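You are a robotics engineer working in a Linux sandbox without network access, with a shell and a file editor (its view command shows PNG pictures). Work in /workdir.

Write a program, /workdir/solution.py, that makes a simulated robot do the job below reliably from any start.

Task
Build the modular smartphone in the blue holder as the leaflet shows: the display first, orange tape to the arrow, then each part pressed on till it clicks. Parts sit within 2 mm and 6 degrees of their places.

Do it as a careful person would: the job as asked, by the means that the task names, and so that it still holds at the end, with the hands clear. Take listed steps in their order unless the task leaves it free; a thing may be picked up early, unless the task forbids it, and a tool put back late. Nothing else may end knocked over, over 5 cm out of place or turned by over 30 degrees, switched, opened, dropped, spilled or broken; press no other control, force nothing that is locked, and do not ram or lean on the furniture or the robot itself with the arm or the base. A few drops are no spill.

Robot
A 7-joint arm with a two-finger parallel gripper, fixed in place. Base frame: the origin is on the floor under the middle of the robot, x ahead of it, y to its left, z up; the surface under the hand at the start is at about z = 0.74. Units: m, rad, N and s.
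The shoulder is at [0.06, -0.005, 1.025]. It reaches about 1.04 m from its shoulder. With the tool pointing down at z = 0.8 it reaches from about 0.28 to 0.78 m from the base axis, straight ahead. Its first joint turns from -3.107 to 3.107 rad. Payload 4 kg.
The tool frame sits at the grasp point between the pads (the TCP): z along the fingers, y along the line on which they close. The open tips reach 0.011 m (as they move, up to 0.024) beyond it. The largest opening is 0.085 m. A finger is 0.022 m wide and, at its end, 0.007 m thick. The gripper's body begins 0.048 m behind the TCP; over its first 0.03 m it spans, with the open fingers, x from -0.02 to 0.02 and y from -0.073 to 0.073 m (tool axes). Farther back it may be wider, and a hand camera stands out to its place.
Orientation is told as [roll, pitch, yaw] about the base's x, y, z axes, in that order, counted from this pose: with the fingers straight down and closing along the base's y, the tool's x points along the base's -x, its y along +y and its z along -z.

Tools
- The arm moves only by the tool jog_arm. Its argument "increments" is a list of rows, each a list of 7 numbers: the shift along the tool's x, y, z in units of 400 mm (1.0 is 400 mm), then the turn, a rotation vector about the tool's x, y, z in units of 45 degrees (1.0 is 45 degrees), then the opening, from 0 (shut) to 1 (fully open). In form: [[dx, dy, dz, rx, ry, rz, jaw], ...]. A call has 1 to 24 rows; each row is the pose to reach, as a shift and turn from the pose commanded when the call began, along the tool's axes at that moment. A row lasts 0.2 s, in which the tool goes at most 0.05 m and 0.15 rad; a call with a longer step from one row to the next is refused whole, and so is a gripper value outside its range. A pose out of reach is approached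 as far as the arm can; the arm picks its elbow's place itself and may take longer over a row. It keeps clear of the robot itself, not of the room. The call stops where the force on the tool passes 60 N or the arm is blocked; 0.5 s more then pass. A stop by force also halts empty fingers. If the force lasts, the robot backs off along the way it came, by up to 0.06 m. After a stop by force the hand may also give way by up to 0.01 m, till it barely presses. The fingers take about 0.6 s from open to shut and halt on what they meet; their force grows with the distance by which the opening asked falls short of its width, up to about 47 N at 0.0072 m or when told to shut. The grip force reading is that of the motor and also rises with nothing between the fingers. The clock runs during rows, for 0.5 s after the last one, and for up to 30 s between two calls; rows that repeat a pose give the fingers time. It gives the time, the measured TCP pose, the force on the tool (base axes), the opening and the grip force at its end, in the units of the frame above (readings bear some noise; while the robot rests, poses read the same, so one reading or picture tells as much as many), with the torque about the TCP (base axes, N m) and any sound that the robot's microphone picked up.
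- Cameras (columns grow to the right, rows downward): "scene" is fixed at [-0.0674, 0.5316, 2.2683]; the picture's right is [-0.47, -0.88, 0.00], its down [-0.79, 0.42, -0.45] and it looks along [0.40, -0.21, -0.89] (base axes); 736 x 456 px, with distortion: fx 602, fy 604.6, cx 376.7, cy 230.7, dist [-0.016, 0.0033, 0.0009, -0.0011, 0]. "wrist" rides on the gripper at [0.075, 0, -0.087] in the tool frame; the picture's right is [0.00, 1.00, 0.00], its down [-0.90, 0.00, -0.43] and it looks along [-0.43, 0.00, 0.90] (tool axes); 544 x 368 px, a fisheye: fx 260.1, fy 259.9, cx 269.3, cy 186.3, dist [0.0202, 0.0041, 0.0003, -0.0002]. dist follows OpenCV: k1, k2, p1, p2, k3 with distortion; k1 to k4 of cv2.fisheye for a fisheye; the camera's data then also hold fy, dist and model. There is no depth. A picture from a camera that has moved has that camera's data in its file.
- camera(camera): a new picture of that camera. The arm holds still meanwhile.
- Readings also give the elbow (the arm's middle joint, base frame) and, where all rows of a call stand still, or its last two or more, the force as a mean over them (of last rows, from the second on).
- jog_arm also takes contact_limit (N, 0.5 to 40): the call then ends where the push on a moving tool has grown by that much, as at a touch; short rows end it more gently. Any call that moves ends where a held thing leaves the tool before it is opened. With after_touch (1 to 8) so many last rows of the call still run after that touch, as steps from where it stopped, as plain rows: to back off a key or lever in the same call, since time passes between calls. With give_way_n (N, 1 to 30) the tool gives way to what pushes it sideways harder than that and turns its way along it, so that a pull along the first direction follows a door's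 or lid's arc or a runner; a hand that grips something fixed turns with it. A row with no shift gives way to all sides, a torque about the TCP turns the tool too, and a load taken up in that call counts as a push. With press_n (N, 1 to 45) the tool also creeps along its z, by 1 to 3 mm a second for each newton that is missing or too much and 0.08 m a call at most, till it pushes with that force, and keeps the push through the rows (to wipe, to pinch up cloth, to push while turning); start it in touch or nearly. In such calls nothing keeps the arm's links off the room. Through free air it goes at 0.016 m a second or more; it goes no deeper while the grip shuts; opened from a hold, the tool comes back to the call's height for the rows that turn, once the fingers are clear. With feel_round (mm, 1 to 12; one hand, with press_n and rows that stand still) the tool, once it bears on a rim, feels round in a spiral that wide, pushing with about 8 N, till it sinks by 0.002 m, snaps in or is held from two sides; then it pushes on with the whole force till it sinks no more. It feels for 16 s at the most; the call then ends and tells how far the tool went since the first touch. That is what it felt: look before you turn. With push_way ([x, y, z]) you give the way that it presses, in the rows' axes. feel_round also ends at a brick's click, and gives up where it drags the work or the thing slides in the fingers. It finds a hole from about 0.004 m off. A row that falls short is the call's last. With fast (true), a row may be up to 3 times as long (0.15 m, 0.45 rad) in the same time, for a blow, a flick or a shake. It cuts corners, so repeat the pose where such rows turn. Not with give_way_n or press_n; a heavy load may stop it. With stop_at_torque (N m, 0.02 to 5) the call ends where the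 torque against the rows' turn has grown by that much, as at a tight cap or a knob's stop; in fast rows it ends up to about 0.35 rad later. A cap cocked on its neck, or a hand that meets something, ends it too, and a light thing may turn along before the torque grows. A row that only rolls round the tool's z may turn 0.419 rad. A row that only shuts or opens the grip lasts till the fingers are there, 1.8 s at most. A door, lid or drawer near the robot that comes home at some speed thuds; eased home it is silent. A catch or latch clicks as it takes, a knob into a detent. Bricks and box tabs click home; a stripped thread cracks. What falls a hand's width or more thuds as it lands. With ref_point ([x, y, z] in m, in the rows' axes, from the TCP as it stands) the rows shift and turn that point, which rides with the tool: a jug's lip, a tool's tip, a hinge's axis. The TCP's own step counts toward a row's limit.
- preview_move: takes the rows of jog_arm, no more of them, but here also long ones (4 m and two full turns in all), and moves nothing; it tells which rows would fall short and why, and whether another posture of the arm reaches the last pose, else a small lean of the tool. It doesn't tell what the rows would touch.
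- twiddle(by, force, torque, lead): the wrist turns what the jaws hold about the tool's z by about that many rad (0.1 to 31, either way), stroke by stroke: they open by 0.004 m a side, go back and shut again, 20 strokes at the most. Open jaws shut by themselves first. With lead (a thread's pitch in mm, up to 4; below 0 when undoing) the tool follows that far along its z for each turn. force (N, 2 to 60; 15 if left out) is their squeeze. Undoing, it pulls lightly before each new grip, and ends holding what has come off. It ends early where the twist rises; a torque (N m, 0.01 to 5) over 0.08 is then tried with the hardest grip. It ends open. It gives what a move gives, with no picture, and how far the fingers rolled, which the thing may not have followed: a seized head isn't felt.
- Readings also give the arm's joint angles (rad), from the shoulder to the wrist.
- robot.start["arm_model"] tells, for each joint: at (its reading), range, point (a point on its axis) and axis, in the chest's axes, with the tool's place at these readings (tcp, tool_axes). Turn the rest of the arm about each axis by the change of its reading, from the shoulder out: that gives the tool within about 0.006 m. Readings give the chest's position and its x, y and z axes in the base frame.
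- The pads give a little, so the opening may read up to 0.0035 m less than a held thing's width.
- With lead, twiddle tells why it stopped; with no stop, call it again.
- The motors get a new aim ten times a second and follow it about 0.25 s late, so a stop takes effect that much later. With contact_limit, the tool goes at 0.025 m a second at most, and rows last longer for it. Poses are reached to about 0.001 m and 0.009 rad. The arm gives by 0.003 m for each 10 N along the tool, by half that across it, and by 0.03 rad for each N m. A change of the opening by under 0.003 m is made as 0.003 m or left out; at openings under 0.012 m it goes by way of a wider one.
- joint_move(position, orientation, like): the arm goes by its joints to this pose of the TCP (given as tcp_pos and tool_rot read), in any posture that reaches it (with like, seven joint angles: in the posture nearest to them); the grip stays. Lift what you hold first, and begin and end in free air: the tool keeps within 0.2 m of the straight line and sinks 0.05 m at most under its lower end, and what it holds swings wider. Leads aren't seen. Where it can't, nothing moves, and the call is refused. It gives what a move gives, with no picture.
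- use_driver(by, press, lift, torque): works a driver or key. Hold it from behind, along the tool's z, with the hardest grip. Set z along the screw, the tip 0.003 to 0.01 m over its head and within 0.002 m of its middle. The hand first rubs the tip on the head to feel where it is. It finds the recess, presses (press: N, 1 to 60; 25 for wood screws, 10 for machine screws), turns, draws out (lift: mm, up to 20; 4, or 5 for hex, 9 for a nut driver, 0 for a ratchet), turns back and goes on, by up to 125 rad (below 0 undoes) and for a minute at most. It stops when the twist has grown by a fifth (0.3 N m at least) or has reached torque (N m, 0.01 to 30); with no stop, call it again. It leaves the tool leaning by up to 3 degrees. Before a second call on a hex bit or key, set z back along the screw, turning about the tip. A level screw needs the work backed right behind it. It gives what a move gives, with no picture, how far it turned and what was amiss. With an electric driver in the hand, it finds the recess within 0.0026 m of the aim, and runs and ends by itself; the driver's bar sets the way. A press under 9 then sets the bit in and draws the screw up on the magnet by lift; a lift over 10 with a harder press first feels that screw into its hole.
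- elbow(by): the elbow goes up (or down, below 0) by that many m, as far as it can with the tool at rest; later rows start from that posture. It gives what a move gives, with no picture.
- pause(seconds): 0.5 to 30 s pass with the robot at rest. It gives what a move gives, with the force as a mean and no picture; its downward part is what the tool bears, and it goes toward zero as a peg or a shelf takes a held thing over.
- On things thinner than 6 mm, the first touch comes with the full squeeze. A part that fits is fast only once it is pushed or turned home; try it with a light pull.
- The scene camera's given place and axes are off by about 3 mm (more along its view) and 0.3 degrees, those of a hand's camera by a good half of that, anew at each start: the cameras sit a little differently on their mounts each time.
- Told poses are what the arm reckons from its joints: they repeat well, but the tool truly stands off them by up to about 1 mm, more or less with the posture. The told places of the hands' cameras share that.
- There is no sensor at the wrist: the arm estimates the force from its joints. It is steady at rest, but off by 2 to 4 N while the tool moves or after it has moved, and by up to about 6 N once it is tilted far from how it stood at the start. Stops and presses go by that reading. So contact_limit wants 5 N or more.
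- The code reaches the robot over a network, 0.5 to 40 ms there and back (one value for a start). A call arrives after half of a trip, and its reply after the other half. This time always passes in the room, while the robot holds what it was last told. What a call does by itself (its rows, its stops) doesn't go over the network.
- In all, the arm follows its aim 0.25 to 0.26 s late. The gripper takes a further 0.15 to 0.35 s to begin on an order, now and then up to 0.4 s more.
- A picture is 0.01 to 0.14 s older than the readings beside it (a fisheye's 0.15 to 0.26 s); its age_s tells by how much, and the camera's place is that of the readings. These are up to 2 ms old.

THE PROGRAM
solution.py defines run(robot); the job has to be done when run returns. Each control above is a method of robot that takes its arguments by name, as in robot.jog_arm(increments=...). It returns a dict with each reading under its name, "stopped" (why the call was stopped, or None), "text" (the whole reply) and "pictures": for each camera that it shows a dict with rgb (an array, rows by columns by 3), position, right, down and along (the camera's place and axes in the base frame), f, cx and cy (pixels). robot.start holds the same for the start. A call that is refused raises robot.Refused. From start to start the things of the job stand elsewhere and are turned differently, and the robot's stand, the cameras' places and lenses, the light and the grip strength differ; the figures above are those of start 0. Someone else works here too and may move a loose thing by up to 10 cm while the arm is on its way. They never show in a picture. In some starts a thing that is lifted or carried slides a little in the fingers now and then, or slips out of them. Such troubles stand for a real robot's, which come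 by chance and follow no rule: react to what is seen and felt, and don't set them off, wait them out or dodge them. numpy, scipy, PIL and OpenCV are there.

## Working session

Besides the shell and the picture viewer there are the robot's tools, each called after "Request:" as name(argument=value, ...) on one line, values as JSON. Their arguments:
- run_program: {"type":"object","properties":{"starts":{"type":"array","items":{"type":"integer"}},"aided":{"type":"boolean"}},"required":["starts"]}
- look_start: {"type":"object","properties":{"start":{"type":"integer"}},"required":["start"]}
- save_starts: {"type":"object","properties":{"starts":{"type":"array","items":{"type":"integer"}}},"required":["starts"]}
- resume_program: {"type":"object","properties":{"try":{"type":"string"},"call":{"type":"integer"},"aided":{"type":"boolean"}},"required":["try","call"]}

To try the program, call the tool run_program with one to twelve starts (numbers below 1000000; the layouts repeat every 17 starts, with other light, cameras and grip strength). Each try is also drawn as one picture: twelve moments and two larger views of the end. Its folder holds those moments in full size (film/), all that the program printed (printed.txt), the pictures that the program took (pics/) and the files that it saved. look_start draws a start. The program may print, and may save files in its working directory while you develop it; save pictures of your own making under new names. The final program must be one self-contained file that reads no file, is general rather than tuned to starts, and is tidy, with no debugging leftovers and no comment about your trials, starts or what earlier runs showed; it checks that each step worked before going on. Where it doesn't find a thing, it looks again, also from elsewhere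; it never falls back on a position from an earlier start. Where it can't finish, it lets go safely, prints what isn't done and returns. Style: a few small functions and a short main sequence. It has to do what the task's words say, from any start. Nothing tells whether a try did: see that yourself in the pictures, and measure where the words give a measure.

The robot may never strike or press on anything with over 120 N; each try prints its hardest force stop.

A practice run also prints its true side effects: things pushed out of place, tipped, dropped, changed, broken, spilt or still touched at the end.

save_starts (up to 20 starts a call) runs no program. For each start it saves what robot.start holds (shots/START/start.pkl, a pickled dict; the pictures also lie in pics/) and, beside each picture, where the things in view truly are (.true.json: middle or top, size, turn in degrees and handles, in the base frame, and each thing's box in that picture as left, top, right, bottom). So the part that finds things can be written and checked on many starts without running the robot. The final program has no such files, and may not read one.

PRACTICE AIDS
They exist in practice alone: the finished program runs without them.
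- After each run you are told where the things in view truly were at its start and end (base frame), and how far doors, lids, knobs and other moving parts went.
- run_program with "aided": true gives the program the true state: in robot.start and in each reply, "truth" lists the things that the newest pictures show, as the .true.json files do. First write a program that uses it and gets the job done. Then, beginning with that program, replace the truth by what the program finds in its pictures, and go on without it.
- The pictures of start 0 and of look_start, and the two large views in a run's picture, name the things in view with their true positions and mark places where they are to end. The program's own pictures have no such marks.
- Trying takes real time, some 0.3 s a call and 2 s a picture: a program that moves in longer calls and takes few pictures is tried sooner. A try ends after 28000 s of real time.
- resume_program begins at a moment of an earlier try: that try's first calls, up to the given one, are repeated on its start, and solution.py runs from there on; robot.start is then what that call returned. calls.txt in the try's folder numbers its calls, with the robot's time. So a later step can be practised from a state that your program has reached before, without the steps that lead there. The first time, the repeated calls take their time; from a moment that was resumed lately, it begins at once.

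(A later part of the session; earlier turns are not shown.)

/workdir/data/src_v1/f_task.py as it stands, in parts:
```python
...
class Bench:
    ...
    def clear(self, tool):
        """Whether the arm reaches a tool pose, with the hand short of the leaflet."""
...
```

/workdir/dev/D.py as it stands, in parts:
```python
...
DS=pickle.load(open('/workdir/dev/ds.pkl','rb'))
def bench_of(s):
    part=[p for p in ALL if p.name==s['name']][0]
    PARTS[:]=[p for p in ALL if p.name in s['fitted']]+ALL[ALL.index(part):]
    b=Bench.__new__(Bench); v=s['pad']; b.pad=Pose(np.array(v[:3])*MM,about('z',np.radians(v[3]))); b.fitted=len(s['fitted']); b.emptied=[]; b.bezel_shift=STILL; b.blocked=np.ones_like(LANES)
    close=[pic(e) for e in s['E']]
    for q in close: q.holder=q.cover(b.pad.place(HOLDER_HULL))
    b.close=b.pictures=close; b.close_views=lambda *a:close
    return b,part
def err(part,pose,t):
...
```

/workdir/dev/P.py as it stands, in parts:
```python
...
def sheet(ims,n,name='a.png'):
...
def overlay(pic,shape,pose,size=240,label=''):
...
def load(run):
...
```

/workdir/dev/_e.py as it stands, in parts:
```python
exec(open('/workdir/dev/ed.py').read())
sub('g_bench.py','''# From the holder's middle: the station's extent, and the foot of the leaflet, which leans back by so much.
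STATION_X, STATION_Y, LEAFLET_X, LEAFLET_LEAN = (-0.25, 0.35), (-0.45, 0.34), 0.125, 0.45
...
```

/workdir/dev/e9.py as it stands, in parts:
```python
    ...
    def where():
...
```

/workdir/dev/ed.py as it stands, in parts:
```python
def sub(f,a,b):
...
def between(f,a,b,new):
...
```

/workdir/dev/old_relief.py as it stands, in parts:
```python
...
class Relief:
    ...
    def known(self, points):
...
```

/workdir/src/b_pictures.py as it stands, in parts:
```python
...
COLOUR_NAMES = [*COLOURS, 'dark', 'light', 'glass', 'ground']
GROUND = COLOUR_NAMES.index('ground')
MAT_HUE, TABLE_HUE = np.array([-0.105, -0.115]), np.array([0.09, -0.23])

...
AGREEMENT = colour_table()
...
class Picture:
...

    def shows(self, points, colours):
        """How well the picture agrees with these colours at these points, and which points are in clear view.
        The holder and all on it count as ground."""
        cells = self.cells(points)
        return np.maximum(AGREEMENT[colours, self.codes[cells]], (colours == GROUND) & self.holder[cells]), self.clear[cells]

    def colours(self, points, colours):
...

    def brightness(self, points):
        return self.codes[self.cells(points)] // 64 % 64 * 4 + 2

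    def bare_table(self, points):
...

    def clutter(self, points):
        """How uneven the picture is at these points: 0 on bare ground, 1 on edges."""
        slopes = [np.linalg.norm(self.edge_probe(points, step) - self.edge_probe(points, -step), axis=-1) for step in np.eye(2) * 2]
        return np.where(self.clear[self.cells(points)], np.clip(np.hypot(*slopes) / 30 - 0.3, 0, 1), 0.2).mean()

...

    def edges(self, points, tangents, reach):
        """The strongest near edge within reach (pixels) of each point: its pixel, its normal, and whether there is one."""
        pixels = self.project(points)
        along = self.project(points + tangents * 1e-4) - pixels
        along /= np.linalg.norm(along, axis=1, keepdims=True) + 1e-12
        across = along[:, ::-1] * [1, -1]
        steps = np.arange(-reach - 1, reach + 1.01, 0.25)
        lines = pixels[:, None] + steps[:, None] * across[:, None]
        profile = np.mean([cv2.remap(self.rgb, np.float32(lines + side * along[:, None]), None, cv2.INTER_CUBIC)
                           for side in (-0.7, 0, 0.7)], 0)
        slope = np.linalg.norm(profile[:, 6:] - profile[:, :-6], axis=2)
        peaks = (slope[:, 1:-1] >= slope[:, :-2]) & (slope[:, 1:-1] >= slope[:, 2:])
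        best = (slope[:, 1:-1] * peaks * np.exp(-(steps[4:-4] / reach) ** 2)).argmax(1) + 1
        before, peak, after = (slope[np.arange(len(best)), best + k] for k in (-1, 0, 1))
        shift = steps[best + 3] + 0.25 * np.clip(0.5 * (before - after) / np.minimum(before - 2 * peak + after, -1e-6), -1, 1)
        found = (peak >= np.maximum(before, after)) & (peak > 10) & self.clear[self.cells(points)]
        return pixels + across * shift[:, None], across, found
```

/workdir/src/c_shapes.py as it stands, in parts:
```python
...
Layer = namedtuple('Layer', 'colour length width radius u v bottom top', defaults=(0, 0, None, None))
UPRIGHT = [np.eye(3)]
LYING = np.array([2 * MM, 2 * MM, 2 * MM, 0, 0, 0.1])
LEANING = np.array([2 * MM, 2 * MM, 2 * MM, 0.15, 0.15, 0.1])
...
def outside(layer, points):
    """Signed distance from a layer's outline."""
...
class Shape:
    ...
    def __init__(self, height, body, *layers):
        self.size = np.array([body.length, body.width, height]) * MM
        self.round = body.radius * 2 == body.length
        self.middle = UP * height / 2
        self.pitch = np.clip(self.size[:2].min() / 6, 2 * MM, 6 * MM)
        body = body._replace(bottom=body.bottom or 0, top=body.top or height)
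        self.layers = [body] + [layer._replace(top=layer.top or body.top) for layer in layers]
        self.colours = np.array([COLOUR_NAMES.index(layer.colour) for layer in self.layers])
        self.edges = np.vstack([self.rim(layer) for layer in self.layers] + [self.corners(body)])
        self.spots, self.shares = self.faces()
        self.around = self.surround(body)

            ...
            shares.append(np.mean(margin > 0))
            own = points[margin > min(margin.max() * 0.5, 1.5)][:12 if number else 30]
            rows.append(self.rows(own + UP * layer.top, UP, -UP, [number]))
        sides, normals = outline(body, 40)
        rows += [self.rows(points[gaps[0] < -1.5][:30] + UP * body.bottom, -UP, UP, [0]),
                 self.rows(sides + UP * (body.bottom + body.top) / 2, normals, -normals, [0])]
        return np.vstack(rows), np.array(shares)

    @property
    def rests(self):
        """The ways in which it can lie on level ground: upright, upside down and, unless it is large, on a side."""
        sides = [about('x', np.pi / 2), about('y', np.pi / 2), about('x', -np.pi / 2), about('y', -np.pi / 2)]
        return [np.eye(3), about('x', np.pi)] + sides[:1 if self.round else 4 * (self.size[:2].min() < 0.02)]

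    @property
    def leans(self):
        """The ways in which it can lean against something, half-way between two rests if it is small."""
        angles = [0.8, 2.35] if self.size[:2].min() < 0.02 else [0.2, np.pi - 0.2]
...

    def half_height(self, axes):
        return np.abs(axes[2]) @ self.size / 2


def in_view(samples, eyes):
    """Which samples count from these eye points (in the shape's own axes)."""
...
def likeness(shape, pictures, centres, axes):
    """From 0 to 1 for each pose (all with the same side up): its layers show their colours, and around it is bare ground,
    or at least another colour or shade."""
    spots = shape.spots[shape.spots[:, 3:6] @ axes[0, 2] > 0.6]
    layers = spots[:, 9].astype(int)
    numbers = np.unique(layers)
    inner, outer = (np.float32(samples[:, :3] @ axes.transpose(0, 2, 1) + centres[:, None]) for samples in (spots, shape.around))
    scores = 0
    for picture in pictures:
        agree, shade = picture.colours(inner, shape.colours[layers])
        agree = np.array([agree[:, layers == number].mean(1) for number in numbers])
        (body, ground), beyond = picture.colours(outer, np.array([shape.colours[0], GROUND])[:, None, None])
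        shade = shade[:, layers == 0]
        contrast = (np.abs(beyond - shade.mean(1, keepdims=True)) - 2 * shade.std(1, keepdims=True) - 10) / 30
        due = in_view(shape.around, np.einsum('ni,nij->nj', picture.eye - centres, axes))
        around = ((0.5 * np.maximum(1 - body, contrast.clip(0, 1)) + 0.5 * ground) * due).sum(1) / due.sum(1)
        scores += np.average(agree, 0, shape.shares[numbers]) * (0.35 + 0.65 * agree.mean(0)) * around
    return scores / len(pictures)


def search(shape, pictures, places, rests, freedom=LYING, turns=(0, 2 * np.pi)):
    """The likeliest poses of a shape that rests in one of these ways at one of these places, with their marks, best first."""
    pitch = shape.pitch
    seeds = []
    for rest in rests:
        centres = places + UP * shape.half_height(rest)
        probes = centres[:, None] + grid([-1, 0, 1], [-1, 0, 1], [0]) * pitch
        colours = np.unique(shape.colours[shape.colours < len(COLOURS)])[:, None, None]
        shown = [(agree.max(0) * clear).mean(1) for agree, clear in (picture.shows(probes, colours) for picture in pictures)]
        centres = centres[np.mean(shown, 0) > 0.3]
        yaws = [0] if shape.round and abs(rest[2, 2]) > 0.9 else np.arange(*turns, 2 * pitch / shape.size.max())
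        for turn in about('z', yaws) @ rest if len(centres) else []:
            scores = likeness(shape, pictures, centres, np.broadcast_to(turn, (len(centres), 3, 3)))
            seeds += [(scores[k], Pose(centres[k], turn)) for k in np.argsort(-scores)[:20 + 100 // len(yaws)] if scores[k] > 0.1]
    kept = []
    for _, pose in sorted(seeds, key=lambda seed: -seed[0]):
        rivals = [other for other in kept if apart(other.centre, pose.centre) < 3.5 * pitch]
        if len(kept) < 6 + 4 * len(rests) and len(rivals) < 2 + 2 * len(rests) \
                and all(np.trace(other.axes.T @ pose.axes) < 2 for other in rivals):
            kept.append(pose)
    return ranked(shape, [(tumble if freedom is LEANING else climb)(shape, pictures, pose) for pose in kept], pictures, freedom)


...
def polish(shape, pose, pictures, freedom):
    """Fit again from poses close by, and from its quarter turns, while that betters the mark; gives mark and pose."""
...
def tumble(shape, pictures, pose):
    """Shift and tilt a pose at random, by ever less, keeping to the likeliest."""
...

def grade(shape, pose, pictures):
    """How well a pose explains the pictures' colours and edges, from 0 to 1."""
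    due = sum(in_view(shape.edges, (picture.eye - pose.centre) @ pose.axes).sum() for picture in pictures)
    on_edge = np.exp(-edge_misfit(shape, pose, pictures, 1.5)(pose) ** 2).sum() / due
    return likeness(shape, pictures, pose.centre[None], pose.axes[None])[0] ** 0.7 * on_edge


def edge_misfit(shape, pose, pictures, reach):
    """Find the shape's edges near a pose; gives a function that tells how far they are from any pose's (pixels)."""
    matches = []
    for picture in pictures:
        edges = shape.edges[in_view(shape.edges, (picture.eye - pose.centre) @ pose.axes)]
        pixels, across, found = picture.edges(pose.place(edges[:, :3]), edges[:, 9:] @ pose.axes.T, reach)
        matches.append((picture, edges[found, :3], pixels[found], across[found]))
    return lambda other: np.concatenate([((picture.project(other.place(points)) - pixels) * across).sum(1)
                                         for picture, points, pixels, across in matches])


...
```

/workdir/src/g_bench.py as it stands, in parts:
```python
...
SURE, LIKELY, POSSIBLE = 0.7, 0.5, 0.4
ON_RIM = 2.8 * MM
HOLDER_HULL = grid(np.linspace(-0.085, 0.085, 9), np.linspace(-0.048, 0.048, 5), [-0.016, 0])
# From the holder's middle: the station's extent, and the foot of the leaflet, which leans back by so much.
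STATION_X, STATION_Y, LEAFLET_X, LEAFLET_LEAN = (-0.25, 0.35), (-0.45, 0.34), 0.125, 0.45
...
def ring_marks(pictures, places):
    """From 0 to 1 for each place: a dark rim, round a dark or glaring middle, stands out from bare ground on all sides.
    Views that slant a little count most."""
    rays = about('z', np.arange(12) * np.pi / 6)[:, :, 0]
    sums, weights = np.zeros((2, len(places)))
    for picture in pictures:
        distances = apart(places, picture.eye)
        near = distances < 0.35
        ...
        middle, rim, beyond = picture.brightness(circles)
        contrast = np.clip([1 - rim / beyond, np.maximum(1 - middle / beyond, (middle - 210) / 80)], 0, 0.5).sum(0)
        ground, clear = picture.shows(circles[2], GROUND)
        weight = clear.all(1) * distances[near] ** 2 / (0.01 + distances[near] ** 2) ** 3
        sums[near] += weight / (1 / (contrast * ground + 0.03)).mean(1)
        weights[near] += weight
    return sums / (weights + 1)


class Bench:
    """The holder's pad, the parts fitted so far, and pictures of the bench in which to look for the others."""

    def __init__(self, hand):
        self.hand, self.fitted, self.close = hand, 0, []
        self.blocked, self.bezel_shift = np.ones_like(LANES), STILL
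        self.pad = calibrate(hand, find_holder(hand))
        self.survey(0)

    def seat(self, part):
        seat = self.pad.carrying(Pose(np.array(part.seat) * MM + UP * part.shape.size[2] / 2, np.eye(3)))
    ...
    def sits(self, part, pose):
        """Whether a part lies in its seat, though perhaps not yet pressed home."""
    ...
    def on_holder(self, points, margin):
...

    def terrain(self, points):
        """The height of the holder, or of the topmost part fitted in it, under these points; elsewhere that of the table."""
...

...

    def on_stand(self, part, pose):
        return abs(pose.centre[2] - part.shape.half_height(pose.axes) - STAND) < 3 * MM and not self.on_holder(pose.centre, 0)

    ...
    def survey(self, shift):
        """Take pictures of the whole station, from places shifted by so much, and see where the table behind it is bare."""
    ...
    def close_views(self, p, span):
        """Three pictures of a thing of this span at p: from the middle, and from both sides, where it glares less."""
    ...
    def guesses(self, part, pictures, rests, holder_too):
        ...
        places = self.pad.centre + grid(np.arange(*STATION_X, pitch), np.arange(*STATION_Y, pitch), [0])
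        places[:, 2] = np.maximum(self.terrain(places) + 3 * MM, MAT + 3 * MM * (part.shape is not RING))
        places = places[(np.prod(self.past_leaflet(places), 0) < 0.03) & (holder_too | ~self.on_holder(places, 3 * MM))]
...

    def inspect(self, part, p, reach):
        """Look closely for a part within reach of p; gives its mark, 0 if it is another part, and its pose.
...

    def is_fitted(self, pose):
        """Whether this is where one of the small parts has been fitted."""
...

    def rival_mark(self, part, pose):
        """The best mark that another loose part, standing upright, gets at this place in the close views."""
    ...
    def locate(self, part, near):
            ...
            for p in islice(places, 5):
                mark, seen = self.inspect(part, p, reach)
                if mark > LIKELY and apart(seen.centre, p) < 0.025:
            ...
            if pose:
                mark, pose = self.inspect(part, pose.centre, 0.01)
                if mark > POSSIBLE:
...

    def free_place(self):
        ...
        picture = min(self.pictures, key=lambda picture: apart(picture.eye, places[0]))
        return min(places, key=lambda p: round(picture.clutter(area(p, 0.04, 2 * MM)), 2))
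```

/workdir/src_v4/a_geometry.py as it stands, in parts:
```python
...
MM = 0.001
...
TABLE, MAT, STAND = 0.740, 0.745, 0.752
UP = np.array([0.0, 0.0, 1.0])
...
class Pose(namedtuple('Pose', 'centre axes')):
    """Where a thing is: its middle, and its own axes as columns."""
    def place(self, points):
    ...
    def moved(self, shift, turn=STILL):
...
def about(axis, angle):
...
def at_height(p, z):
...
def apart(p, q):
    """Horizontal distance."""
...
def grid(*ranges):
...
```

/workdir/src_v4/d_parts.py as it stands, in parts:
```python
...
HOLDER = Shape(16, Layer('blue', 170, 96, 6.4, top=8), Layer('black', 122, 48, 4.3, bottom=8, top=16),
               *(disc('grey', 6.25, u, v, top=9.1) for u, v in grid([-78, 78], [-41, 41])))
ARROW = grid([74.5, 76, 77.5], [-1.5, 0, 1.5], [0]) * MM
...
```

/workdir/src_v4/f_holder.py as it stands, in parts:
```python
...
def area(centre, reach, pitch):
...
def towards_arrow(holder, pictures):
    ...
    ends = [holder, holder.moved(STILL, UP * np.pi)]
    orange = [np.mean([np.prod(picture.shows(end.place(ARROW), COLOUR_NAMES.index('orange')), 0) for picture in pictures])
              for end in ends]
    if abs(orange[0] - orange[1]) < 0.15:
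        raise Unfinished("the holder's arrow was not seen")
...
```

```bash
cd /workdir && export OMP_NUM_THREADS=1 && python3 - <<'E'
exec(open('/workdir/dev/ed.py').read())
# pictures
between('b_pictures.py','    def shows(','    def brightness(','''    def shows(self, points, colours, unseen=0):
        """How well the picture agrees with these colours at these points. The holder and all on it count as ground."""
        cells = self.cells(points)
        agree = np.maximum(AGREEMENT[colours, self.codes[cells]], (colours == GROUND) & self.holder[cells])
        return np.where(self.clear[cells], agree, unseen)

''')
between('b_pictures.py','    def clutter(','    def edges(','')
sub('b_pictures.py',"GROUND = COLOUR_NAMES.index('ground')\n","GROUND, GREEN_MAT, ORANGE = map(COLOUR_NAMES.index, ['ground', 'mat', 'orange'])\n")
sub('c_shapes.py','''        agree, shade = picture.colours(inner, shape.colours[layers])
''','''        agree = picture.shows(inner, shape.colours[layers], 0.4)
''')
sub('c_shapes.py','''        (body, ground), beyond = picture.colours(outer, np.array([shape.colours[0], GROUND])[:, None, None])
        shade = shade[:, layers == 0]
''','''        body, ground = picture.shows(outer, np.array([shape.colours[0], GROUND])[:, None, None], 0.4)
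        shade, beyond = picture.brightness(inner[:, layers == 0]), picture.brightness(outer)
''')
sub('c_shapes.py','''        shown = [(agree.max(0) * clear).mean(1) for agree, clear in (picture.shows(probes, colours) for picture in pictures)]
''','''        shown = [picture.shows(probes, colours).max(0).mean(1) for picture in pictures]
''')
between('c_shapes.py','    @property\n    def leans(','    def half_height(','''    def postures(self, near):
        """The ways in which it may be found, likeliest first: rests, freedom, range of yaw, and a weight. If it has fallen, it may
        be tilted, still turned about as it was, or, if it is small, lean half-way between two rests."""
        yield UPRIGHT, LYING, ALL_ROUND, 1
        if near:
            tilts = about('z', np.arange(8) * np.pi / 4)[:, :, 0] * [0.4, min(0.4, 0.022 / self.size[0]), 0]
            yield UPRIGHT + list(Rot.from_rotvec(tilts).as_matrix()), LEANING, near.yaw + np.array([-0.4, 0.45]), 0.92
        yield self.rests[1:], LYING, ALL_ROUND, 0.83 if self.small else 0.7
        yield UPRIGHT, LEANING, ALL_ROUND, 0.9
        if self.small:
            turns = about('z', np.arange(1 if self.round else 4) * np.pi / 2)
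            yield [about('x', angle) @ turn for angle in (0.8, 2.35) for turn in turns], LEANING, ALL_ROUND, 0.8

''')
sub('c_shapes.py',"sides[:1 if self.round else 4 * (self.size[:2].min() < 0.02)]","sides[:1 if self.round else 4 * self.small]")
sub('c_shapes.py',"        self.round = body.radius * 2 == body.length\n","        self.round, self.small = body.radius * 2 == body.length, min(body.length, body.width) < 20\n")
sub('c_shapes.py',"UPRIGHT = [np.eye(3)]\n","UPRIGHT, ALL_ROUND = [np.eye(3)], (0, 2 * np.pi)\n")
sub('c_shapes.py',"turns=(0, 2 * np.pi)):","turns=ALL_ROUND):")
sub('f_holder.py',"""    orange = [np.mean([np.prod(picture.shows(end.place(ARROW), COLOUR_NAMES.index('orange')), 0) for picture in pictures])
              for end in ends]
""","""    orange = [np.mean([picture.shows(end.place(ARROW), ORANGE) for picture in pictures]) for end in ends]
""")
# bench
sub('g_bench.py','''        ground, clear = picture.shows(circles[2], GROUND)
        weight = clear.all(1) * distances[near] ** 2 / (0.01 + distances[near] ** 2) ** 3
''','''        ground = picture.shows(circles[2], GROUND)
        weight = picture.clear[picture.cells(circles[2])].all(1) * distances[near] ** 2 / (0.01 + distances[near] ** 2) ** 3
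''')
sub('g_bench.py','''class Bench:
''','''class Terrain:
    """A raster of heights: the table's, and those of the things on it whose shapes and places are known."""

    def __init__(self, pad):
        ranges = np.arange(*STATION_X, MM), np.arange(*STATION_Y, MM)
        self.places, self.counts = pad.centre + grid(*ranges, [0]), np.array([len(steps) for steps in ranges])
        self.heights = np.full(len(self.places), TABLE)
        for layer in HOLDER.layers[:2] + STOPS:
            self.add(layer, pad.moved(-UP * HOLDER.size[2]))

    def add(self, layer, base):
        """Enter a layer of a thing whose underside has this pose."""
        cells = outside(layer, (self.places - base.centre) @ base.axes / MM) < 0
        self.heights[cells] = np.maximum(self.heights[cells], base.centre[2] + layer.top * MM)

    def under(self, points):
        steps = np.int32((points[:, :2] - self.places[0, :2]) / MM + 0.5).clip(0, self.counts - 1)
        return self.heights[steps @ [1, self.counts[0]]]

    def solidity(self, shape, pose):
        """1 for a pose whose upper side stands out over the terrain, less for one that would lie inside it."""
        spots = pose.place(shape.spots[shape.spots[:, 3:6] @ pose.axes[2] > 0.55, :3])
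        return np.clip(0.7 + np.percentile(spots[:, 2] - self.under(spots), 25) / (3 * MM), 0.5, 1)


class Bench:
''')
sub('g_bench.py','''        self.survey(0)

''','''        self.terrain = Terrain(self.pad)
        self.survey(0)

''')
between('g_bench.py','    def terrain(','    def on_stand(','''    def note_fitted(self, part):
        self.terrain.add(part.shape.layers[0], self.seat(part).moved(-UP * part.shape.size[2] / 2))
        self.fitted += 1

    def note_taken(self, part, pose):
        """A part's stand, somewhat smaller than the part, stays behind when it is first taken."""
        self.emptied.append(pose.centre)
        if part.name not in self.taken and self.on_stand(part, pose):
            self.terrain.add(Layer('mat', *part.shape.size[:2] * STAND_SHARE / MM, 0, top=0), Pose(at_height(pose.centre, STAND), pose.axes))
        self.taken.add(part.name)

    def floor(self, points):
        """The terrain's height under these points, or a mat's where the close views show one."""
        on_mat = np.mean([picture.shows(points * [1, 1, 0] + UP * MAT, GREEN_MAT) for picture in self.close], 0) > 0.45
        return np.maximum(self.terrain.under(points), MAT * on_mat)

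    def clutter(self, points):
        """The share of these points that may be inside loose things, as no close view shows bare ground behind them."""
        return np.mean((1 - np.max([picture.shows(points, GROUND) for picture in self.close], 0)) * (points[:, 2] < LOOSE_TOP))

    def grounds(self, p, reach, pitch):
        """Places round p on which a part may rest: the table, mats and stands, or the holder and what is fitted in it."""
        places = area(at_height(p, 0), reach, pitch)
        on = self.on_holder(places, 0)
        return np.vstack([places[on] + np.outer(self.terrain.under(places[on]), UP)] + [places[~on] + UP * z for z in (TABLE, MAT, STAND)])

''')
sub('g_bench.py',"self.hand, self.fitted, self.close = hand, 0, []","self.hand, self.fitted, self.taken, self.close = hand, 0, set(), []")
sub('g_bench.py',"ON_RIM = 2.8 * MM\n","ON_RIM = 2.8 * MM\nSTAND_SHARE, LOOSE_TOP = 0.72, 0.76\n")
sub('g_bench.py',"self.terrain(places) + 3 * MM","self.terrain.under(places) + 3 * MM")
between('g_bench.py','    def inspect(','    def is_fitted(','''    def inspect(self, part, p, reach, near):
        """Look closely for a part within reach of p; gives its mark, 0 if it is another part, and its pose.
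        Lying in its seat, or on a stand if it hasn't been handled, counts for it."""
        shape, seat = part.shape, self.seat(part)
        self.close = self.close_views(p, shape.size.max())
        places = self.grounds(p, reach + shape.size.max() / 4, shape.pitch / (1.5 if shape.round else 1))
        mark, pose, expected = 0, None, False
        for rests, freedom, turns, weight in shape.postures(near):
            found = [(own, seen) for own, seen in search(shape, self.close, places, rests, freedom, turns) if not self.is_fitted(seen)]
            found = [seen for _, seen in sorted(found, key=lambda entry: -entry[0] * self.terrain.solidity(shape, entry[1]))[:1]]
            if weight == 1 and part.clicks and apart(p, seat.centre) < 3 * MM:
                found.append(seat.moved(UP * MM))
            for own, seen in (polish(shape, seen, self.close, freedom) for seen in found):
                own *= weight * self.terrain.solidity(shape, seen)
                if own > mark:
                    mark, pose, expected = own, seen, weight == 1 and (self.sits(part, seen) or not near and self.on_stand(part, seen))
            if mark > (0.35 if expected else SURE):
                break
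        if not pose or self.is_fitted(pose) or (mark < SURE or pose.tilt > 0.1) and self.rival_mark(part, pose) > mark:
            return 0, None
        return mark + 0.08 * expected, pose

''')
sub('g_bench.py',"self.inspect(part, p, reach)","self.inspect(part, p, reach, near)")
sub('g_bench.py',"self.inspect(part, pose.centre, 0.01)","self.inspect(part, pose.centre, 0.01, near)")
sub('g_bench.py',"""        return min(places, key=lambda p: round(picture.clutter(area(p, 0.04, 2 * MM)), 2))
""","""        return max(places, key=lambda p: round(picture.bare_table(area(p, 0.05, 2 * MM)).mean(), 2))
""")
E
sed -i 's/b.bezel_shift=STILL; b.blocked=np.ones_like(LANES)$/b.bezel_shift=STILL; b.blocked=np.ones_like(LANES); b.terrain=Terrain(b.pad); b.taken=set(); b.fitted=0\n    for q in PARTS[:len(s["fitted"])]: b.note_fitted(q)/' dev/D.py
cat > dev/t62.py <<'E'
from D import *
rng=np.random.default_rng(1); k0=int(sys.argv[1]); R={}
for i,s in enumerate(DS):
    if i%2!=k0: continue
    b,part=bench_of(s); t=s['truth']; c=np.array(t['centre']); shape=part.shape
    p=c+rng.uniform(-0.015,0.015,3); yaw=np.radians(t['yaw'])+rng.uniform(-0.25,0.25)
    t0=time.time(); m,pose=b.inspect(part,p,0.04,Pose(p,about('z',yaw))); e=err(part,pose,t); R[i]=pose and (pose.centre,pose.axes)
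    if e!='ok' or m<0.5: print(i,s['name'],t['tilt'],'%.2f'%m,e,'%.0fs'%(time.time()-t0),flush=True)
pickle.dump(R,open('poses%d.pkl'%k0,'wb'))
E
cd dev && (timeout 560 python3 t62.py 0 > /tmp/a0 2>&1 & timeout 560 python3 t62.py 1 > /tmp/a1 2>&1; wait; cat /tmp/a0 /tmp/a1)
```

```text
0 logic board 174 0.44 BAD [ 0.  1. -4.] y-180 t180 5s
68 display 4 0.31 ok 20s
1 logic board 0 0.44 ok 4s
7 speaker 0 0.77 BAD [-1. -0.  0.] y-90 t0 0s
25 module bracket 7 0.61 BAD [12. 51.  3.] y46 t61 26s
27 module bracket 27 0.55 BAD [ 0. -1.  1.] y1 t22 40s
49 display 16 0.48 ok 21s
59 display 14 0.45 ok 23s
75 battery 33 0.46 ok 7s
```

```bash
cd /workdir/dev && export OMP_NUM_THREADS=1 && cat > t63.py <<'E'
from D import *
R={**pickle.load(open('poses0.pkl','rb')),**pickle.load(open('poses1.pkl','rb'))}
ims=[]
for i in (25,68,59,1):
    s=DS[i]; b,part=bench_of(s); pose=Pose(*R[i])
    print(i,'grade %.2f like %.2f sol %.2f'%(grade(part.shape,pose,b.close),likeness(part.shape,b.close,pose.centre[None],pose.axes[None])[0],b.terrain.solidity(part.shape,pose)),pose.centre*1e3,np.degrees(pose.tilt),s['truth']['centre'])
    ims+=[overlay(q,part.shape,pose,300,str(i)) for q in b.close]
sheet(ims,6)
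E
python3 t63.py
```

```text
Traceback (most recent call last):
  File "/workdir/dev/t63.py", line 2, in <module>
    R={**pickle.load(open('poses0.pkl','rb')),**pickle.load(open('poses1.pkl','rb'))}
                     ~~~~^^^^^^^^^^^^^^^^^^^
FileNotFoundError: [Errno 2] No such file or directory: 'poses0.pkl'
```

View /workdir/view/a.png

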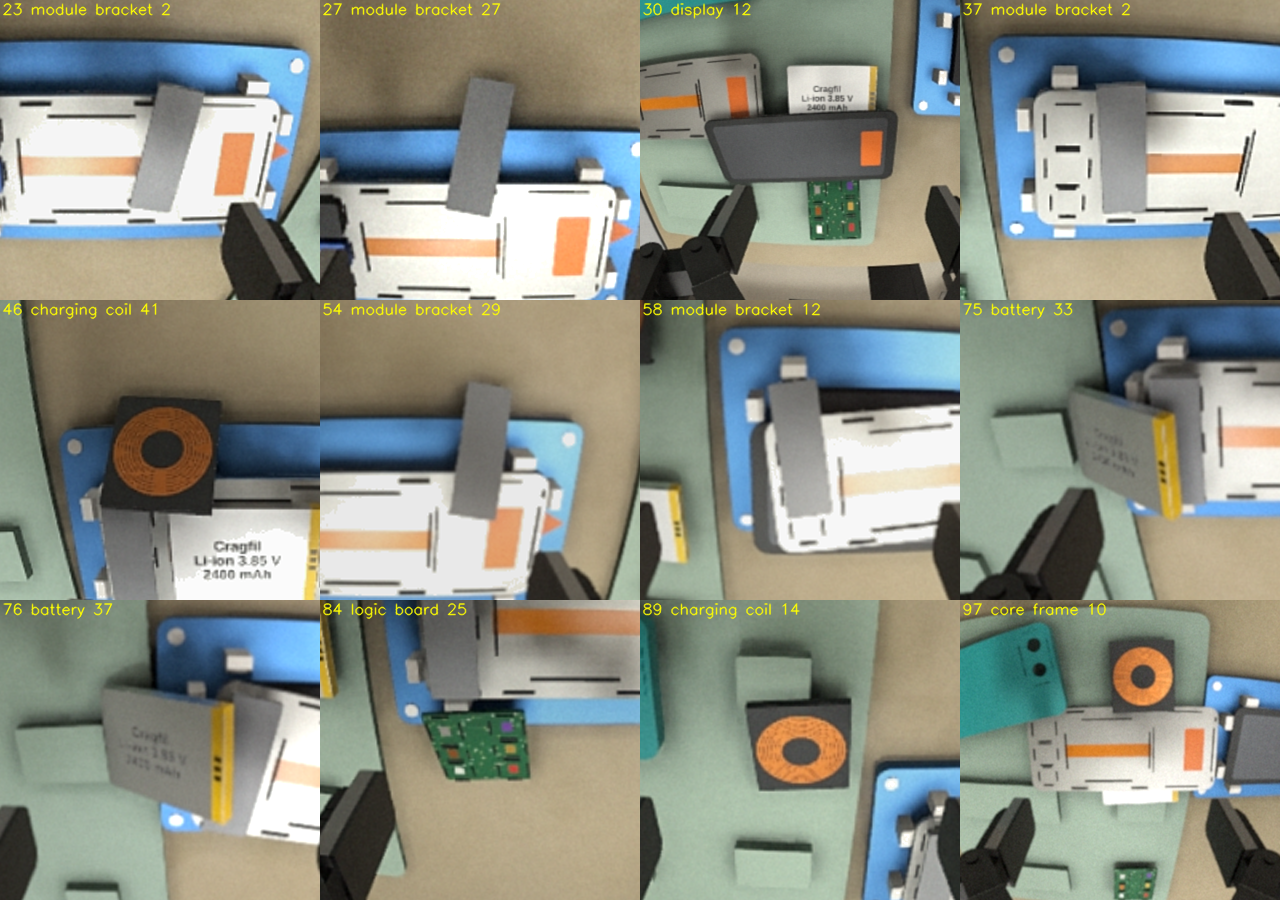

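```bash
cd /workdir/dev && export OMP_NUM_THREADS=1 && cat > t63.py <<'E'
from D import *
ims=[]; rng=np.random.default_rng(1)
for i in map(int,sys.argv[1].split(',')):
    s=DS[i]; b,part=bench_of(s); t=s['truth']; c=np.array(t['centre'])
    m,pose=b.inspect(part,c+[0.005,0.01,0],0.04,Pose(c,about('z',np.radians(t['yaw']+8))))
    print(i,'%.2f grade %.2f like %.2f sol %.2f'%(m,grade(part.shape,pose,b.close),likeness(part.shape,b.close,pose.centre[None],pose.axes[None])[0],b.terrain.solidity(part.shape,pose)),pose.centre*1e3,np.degrees(pose.tilt),s['truth']['centre'])
    ims+=[overlay(q,part.shape,pose,260,str(i)) for q in b.close]
sheet(ims,6)
E
python3 t63.py 25,68,59,1
```

```text
25 0.60 grade 0.65 like 0.83 sol 1.00 [650.75 176.45 764.04] 5.9137815929122475 [0.651, 0.178, 0.763]
68 0.54 grade 0.59 like 0.68 sol 1.00 [563.01 193.57 762.08] 3.91696619692387 [0.562, 0.194, 0.762]
59 0.45 grade 0.49 like 0.58 sol 1.00 [557.64 169.96 753.23] 14.147442837889306 [0.558, 0.17, 0.753]
1 0.44 grade 0.54 like 0.68 sol 0.82 [455.83 152.02 740.26] 1.4787793334710982e-06 [0.457, 0.152, 0.741]
```

View /workdir/view/a.png

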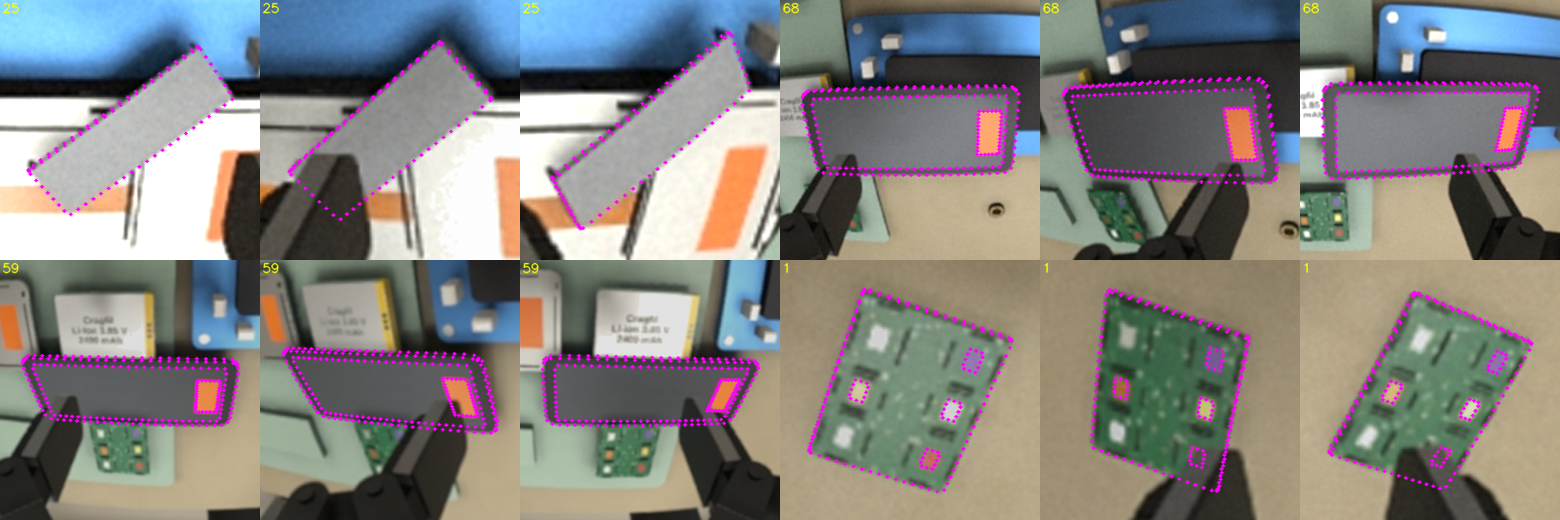

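```bash
cd /workdir && export OMP_NUM_THREADS=1 && python3 - <<'E'
exec(open('/workdir/dev/ed.py').read())
between('c_shapes.py','    def postures(','    def half_height(','''    def postures(self, near):
        """The ways in which it may be found, likeliest first: rests, freedom, range of yaw, and a weight. If it has fallen, it may
        be tilted, still turned about as it was, or, if it is small, lean half-way between two rests. Long things seldom tumble."""
        tumbles = 0.83 if self.size.max() < 0.03 else 0.65
        yield UPRIGHT, LYING, ALL_ROUND, 1
        if near:
            tilts = about('z', np.arange(8) * np.pi / 4)[:, :, 0] * [0.4, min(0.4, 0.022 / self.size[0]), 0]
            yield UPRIGHT + list(Rot.from_rotvec(tilts).as_matrix()), LEANING, near.yaw + np.array([-0.4, 0.45]), 0.92
        yield self.rests[1:], LYING, ALL_ROUND, tumbles
        yield UPRIGHT, LEANING, ALL_ROUND, tumbles + 0.07 if near else 0.9
        if self.small:
            turns = about('z', np.arange(1 if self.round else 4) * np.pi / 2)
            yield [about('x', angle) @ turn for angle in (0.8, 2.35) for turn in turns], LEANING, ALL_ROUND, tumbles - 0.03

''')
between('c_shapes.py','def grade(','def edge_misfit(','''def grade(shape, pose, pictures):
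    """How well a pose explains the pictures' colours and edges, from 0 to 1. Edges behind the fingers count half."""
    due = sum(in_view(shape.edges, (picture.eye - pose.centre) @ pose.axes) @ (1 + picture.sees(pose.place(shape.edges[:, :3])))
              for picture in pictures) / 2
    on_edge = np.exp(-edge_misfit(shape, pose, pictures, 1.5)(pose) ** 2).sum() / due
    return likeness(shape, pictures, pose.centre[None], pose.axes[None])[0] ** 0.7 * on_edge


''')
sub('b_pictures.py','''    def shows(''','''    def sees(self, points):
        return self.clear[self.cells(points)]

    def shows(''')
sub('b_pictures.py',"(peak > 10) & self.clear[self.cells(points)]","(peak > 10) & self.sees(points)")
sub('g_bench.py',"picture.clear[picture.cells(circles[2])].all(1)","picture.sees(circles[2]).all(1)")
between('g_bench.py','\n    def solidity(','\n\nclass Bench','')
sub('g_bench.py','''    def is_fitted(''','''    def solidity(self, shape, pose):
        """Less than 1 for a pose on the holder whose upper side doesn't stand out over what has been fitted there."""
        spots = pose.place(shape.spots[shape.spots[:, 3:6] @ pose.axes[2] > 0.55, :3])
        proud = np.percentile(spots[:, 2] - self.terrain.under(spots), 25)
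        return np.clip(0.7 + proud / (3 * MM), 0.5, 1) if self.on_holder(pose.centre, 0) else 1

    def is_fitted(''')
between('g_bench.py','        for rests, freedom, turns, weight in shape.postures(near):','        if not pose or self.is_fitted','''        for rests, freedom, turns, weight in shape.postures(near):
            if mark > (0.35 if expected else min(SURE, 0.85 * weight)):
                continue
            found = sorted(search(shape, self.close, places, rests, freedom, turns), key=lambda at: -at[0] * self.solidity(shape, at[1]))
            found = [seen for _, seen in found if not self.is_fitted(seen)][:1]
            if weight == 1 and part.clicks and apart(p, seat.centre) < 3 * MM:
                found.append(seat.moved(UP * MM))
            for own, seen in (polish(shape, seen, self.close, freedom) for seen in found):
                own *= weight * self.solidity(shape, seen)
                if own > mark:
                    mark, pose, expected = own, seen, weight == 1 and (self.sits(part, seen) or not near and self.on_stand(part, seen))
''')
E
cd dev && (python3 t62.py 0 > /tmp/a0 2>&1 & python3 t62.py 1 > /tmp/a1 2>&1 &) ; cat t51.py; cat t41.py
```

```text
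from t41 import *
import P
def old(bench, part, tool, width):
    gaps = np.outer([-1, 1], width / 2 + np.array([-1, 2, 6, 10]) * MM).ravel()
    tips = tool.place(grid(np.linspace(-0.012, 0.012, 9), gaps, [tip_reach(width)]))
    return np.clip((bench.terrain(tips) - tips[:, 2]).max() / MM - 2.2, 0, 1)
new=P.crowding
def ang(t): return '%s@%s'%((t.centre*1e3).round(0).astype(int).tolist(),np.degrees(tool_angles(t))[1:].round(0).astype(int).tolist())
def one(case):
    m=re.search(r'-> ([\d.]+) \[(.*?)\] y(\S+) t0',case[4])
    if not m: return
    b,part,p,t=setup(case); b.blocked=np.ones_like(LANES); b.pictures=b.close
    pose=Pose(np.array(m[2].split(),float)*MM,about('z',np.radians(float(m[3]))))
    W=[]
    for f in (old,new):
        P.crowding=f; w=plan(b,part,pose,[]); W.append(ang(w.take)+'>'+ang(w.put)+' %.1f %.1f'%(new(b,part,w.take,w.width),new(b,part,w.put,w.width)))
    if W[0]!=W[1] or not W[1].endswith('0.0 0.0'): return '%s %s %s | %s'%(case[0][-2:],part.name[:10],W[0],W[1] if W[0]!=W[1] else 'same')
if __name__=='__main__':
    for r in Pool(2).map(one,cases(sys.argv[1]),chunksize=8):
        if r: print(r)
# offline re-run of logged inspect calls: t41.py 'glob' [filter regex]
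from P import *
import re,os
from multiprocessing import Pool
def cases(pat,flt=''):
    out=[]
    for d in sorted(glob.glob('/workdir/runs/'+pat+'*')):
        if not os.path.exists(d+'/trace.txt'): continue
        part=None
        for l in open(d+'/trace.txt'):
            if l.startswith('=='): part=l[3:l.index('#')].strip()
            m=re.match(r'\s*inspect #(\d+) at \[(.*?)\]',l)
            if m and part and re.search(flt,d.split('/')[-1]+' '+part+' '+l): out.append((d,part,int(m[1]),np.array(m[2].split(),float)*MM,l.strip()))
    return out
LC={}
def setup(case):
    d,name,n,p,line=case
    if d not in LC: LC.clear(); LC[d]=load(d)
    L=LC[d]; k=[q.name for q in PARTS].index(name)
    l=[l for l in open(d+'/trace.txt') if l.strip().startswith('calibrate')][-1]; v=[float(x) for x in re.findall(r'-?[\d.]+',l)[:4]]
    b=Bench.__new__(Bench); b.pad=Pose(np.array(v[:3])*MM,about('z',np.radians(v[3]))); b.fitted=k; b.emptied=[]; b.bezel_shift=STILL
    E=[e for e in L if 'cam' in e and e['n']>n and 'inspect' in e['stack']][:3]
    close=[pic(e) for e in E][::-1]
    for q in close: q.holder=q.cover(b.pad.place(HOLDER_HULL))
    b.close=close; b.close_views=lambda *a:close
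    T=[t for e in E for t in e.get('truth') or [] if t['name']==NAMES[k]]
    t=min(T,key=lambda t:apart(np.array(t['centre']),p)) if T else None
    return b,PARTS[k],p,t
def one(case):
    b,part,p,t=setup(case); t0=time.time()
    m,pose=b.inspect(part,p,0.02 if t is None or apart(np.array(t['centre']),p)<0.015 else 0.04)
    s='%s %s #%d %.1fs: %.2f'%(case[0][-11:],part.name[:9],case[2],time.time()-t0,m); bad=t is not None and apart(np.array(t['centre']),p)<0.04
    if pose and t:
        e=(pose.centre-t['centre'])*1e3; y=np.degrees(wrap(pose.yaw-np.radians(t['yaw']),np.pi if part.turnable else 2*np.pi))
        bad=np.abs(e).max()>2.4 or abs(np.degrees(pose.tilt)-t['tilt'])>8 or (t['tilt']<5 and not part.shape.round and abs(y)>3 and part.name!='speaker')
        s+=' err %s y%.0f t%.0f/%d'%(e.round(1),y,np.degrees(pose.tilt),t['tilt'])
    elif pose: bad=m>0.4; s+=' ghost'
    return bad or (t is not None and pose is not None and m<0.5),s
if __name__=='__main__':
    C=cases(sys.argv[1],sys.argv[2] if len(sys.argv)>2 else '')
    R=Pool(2).map(one,C,chunksize=4)
    for bad,s in R:
        if bad or os.environ.get('V'): print('BAD' if bad else '   ',s)
    print(len(R),'cases',sum(r[0] for r in R),'bad')
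```

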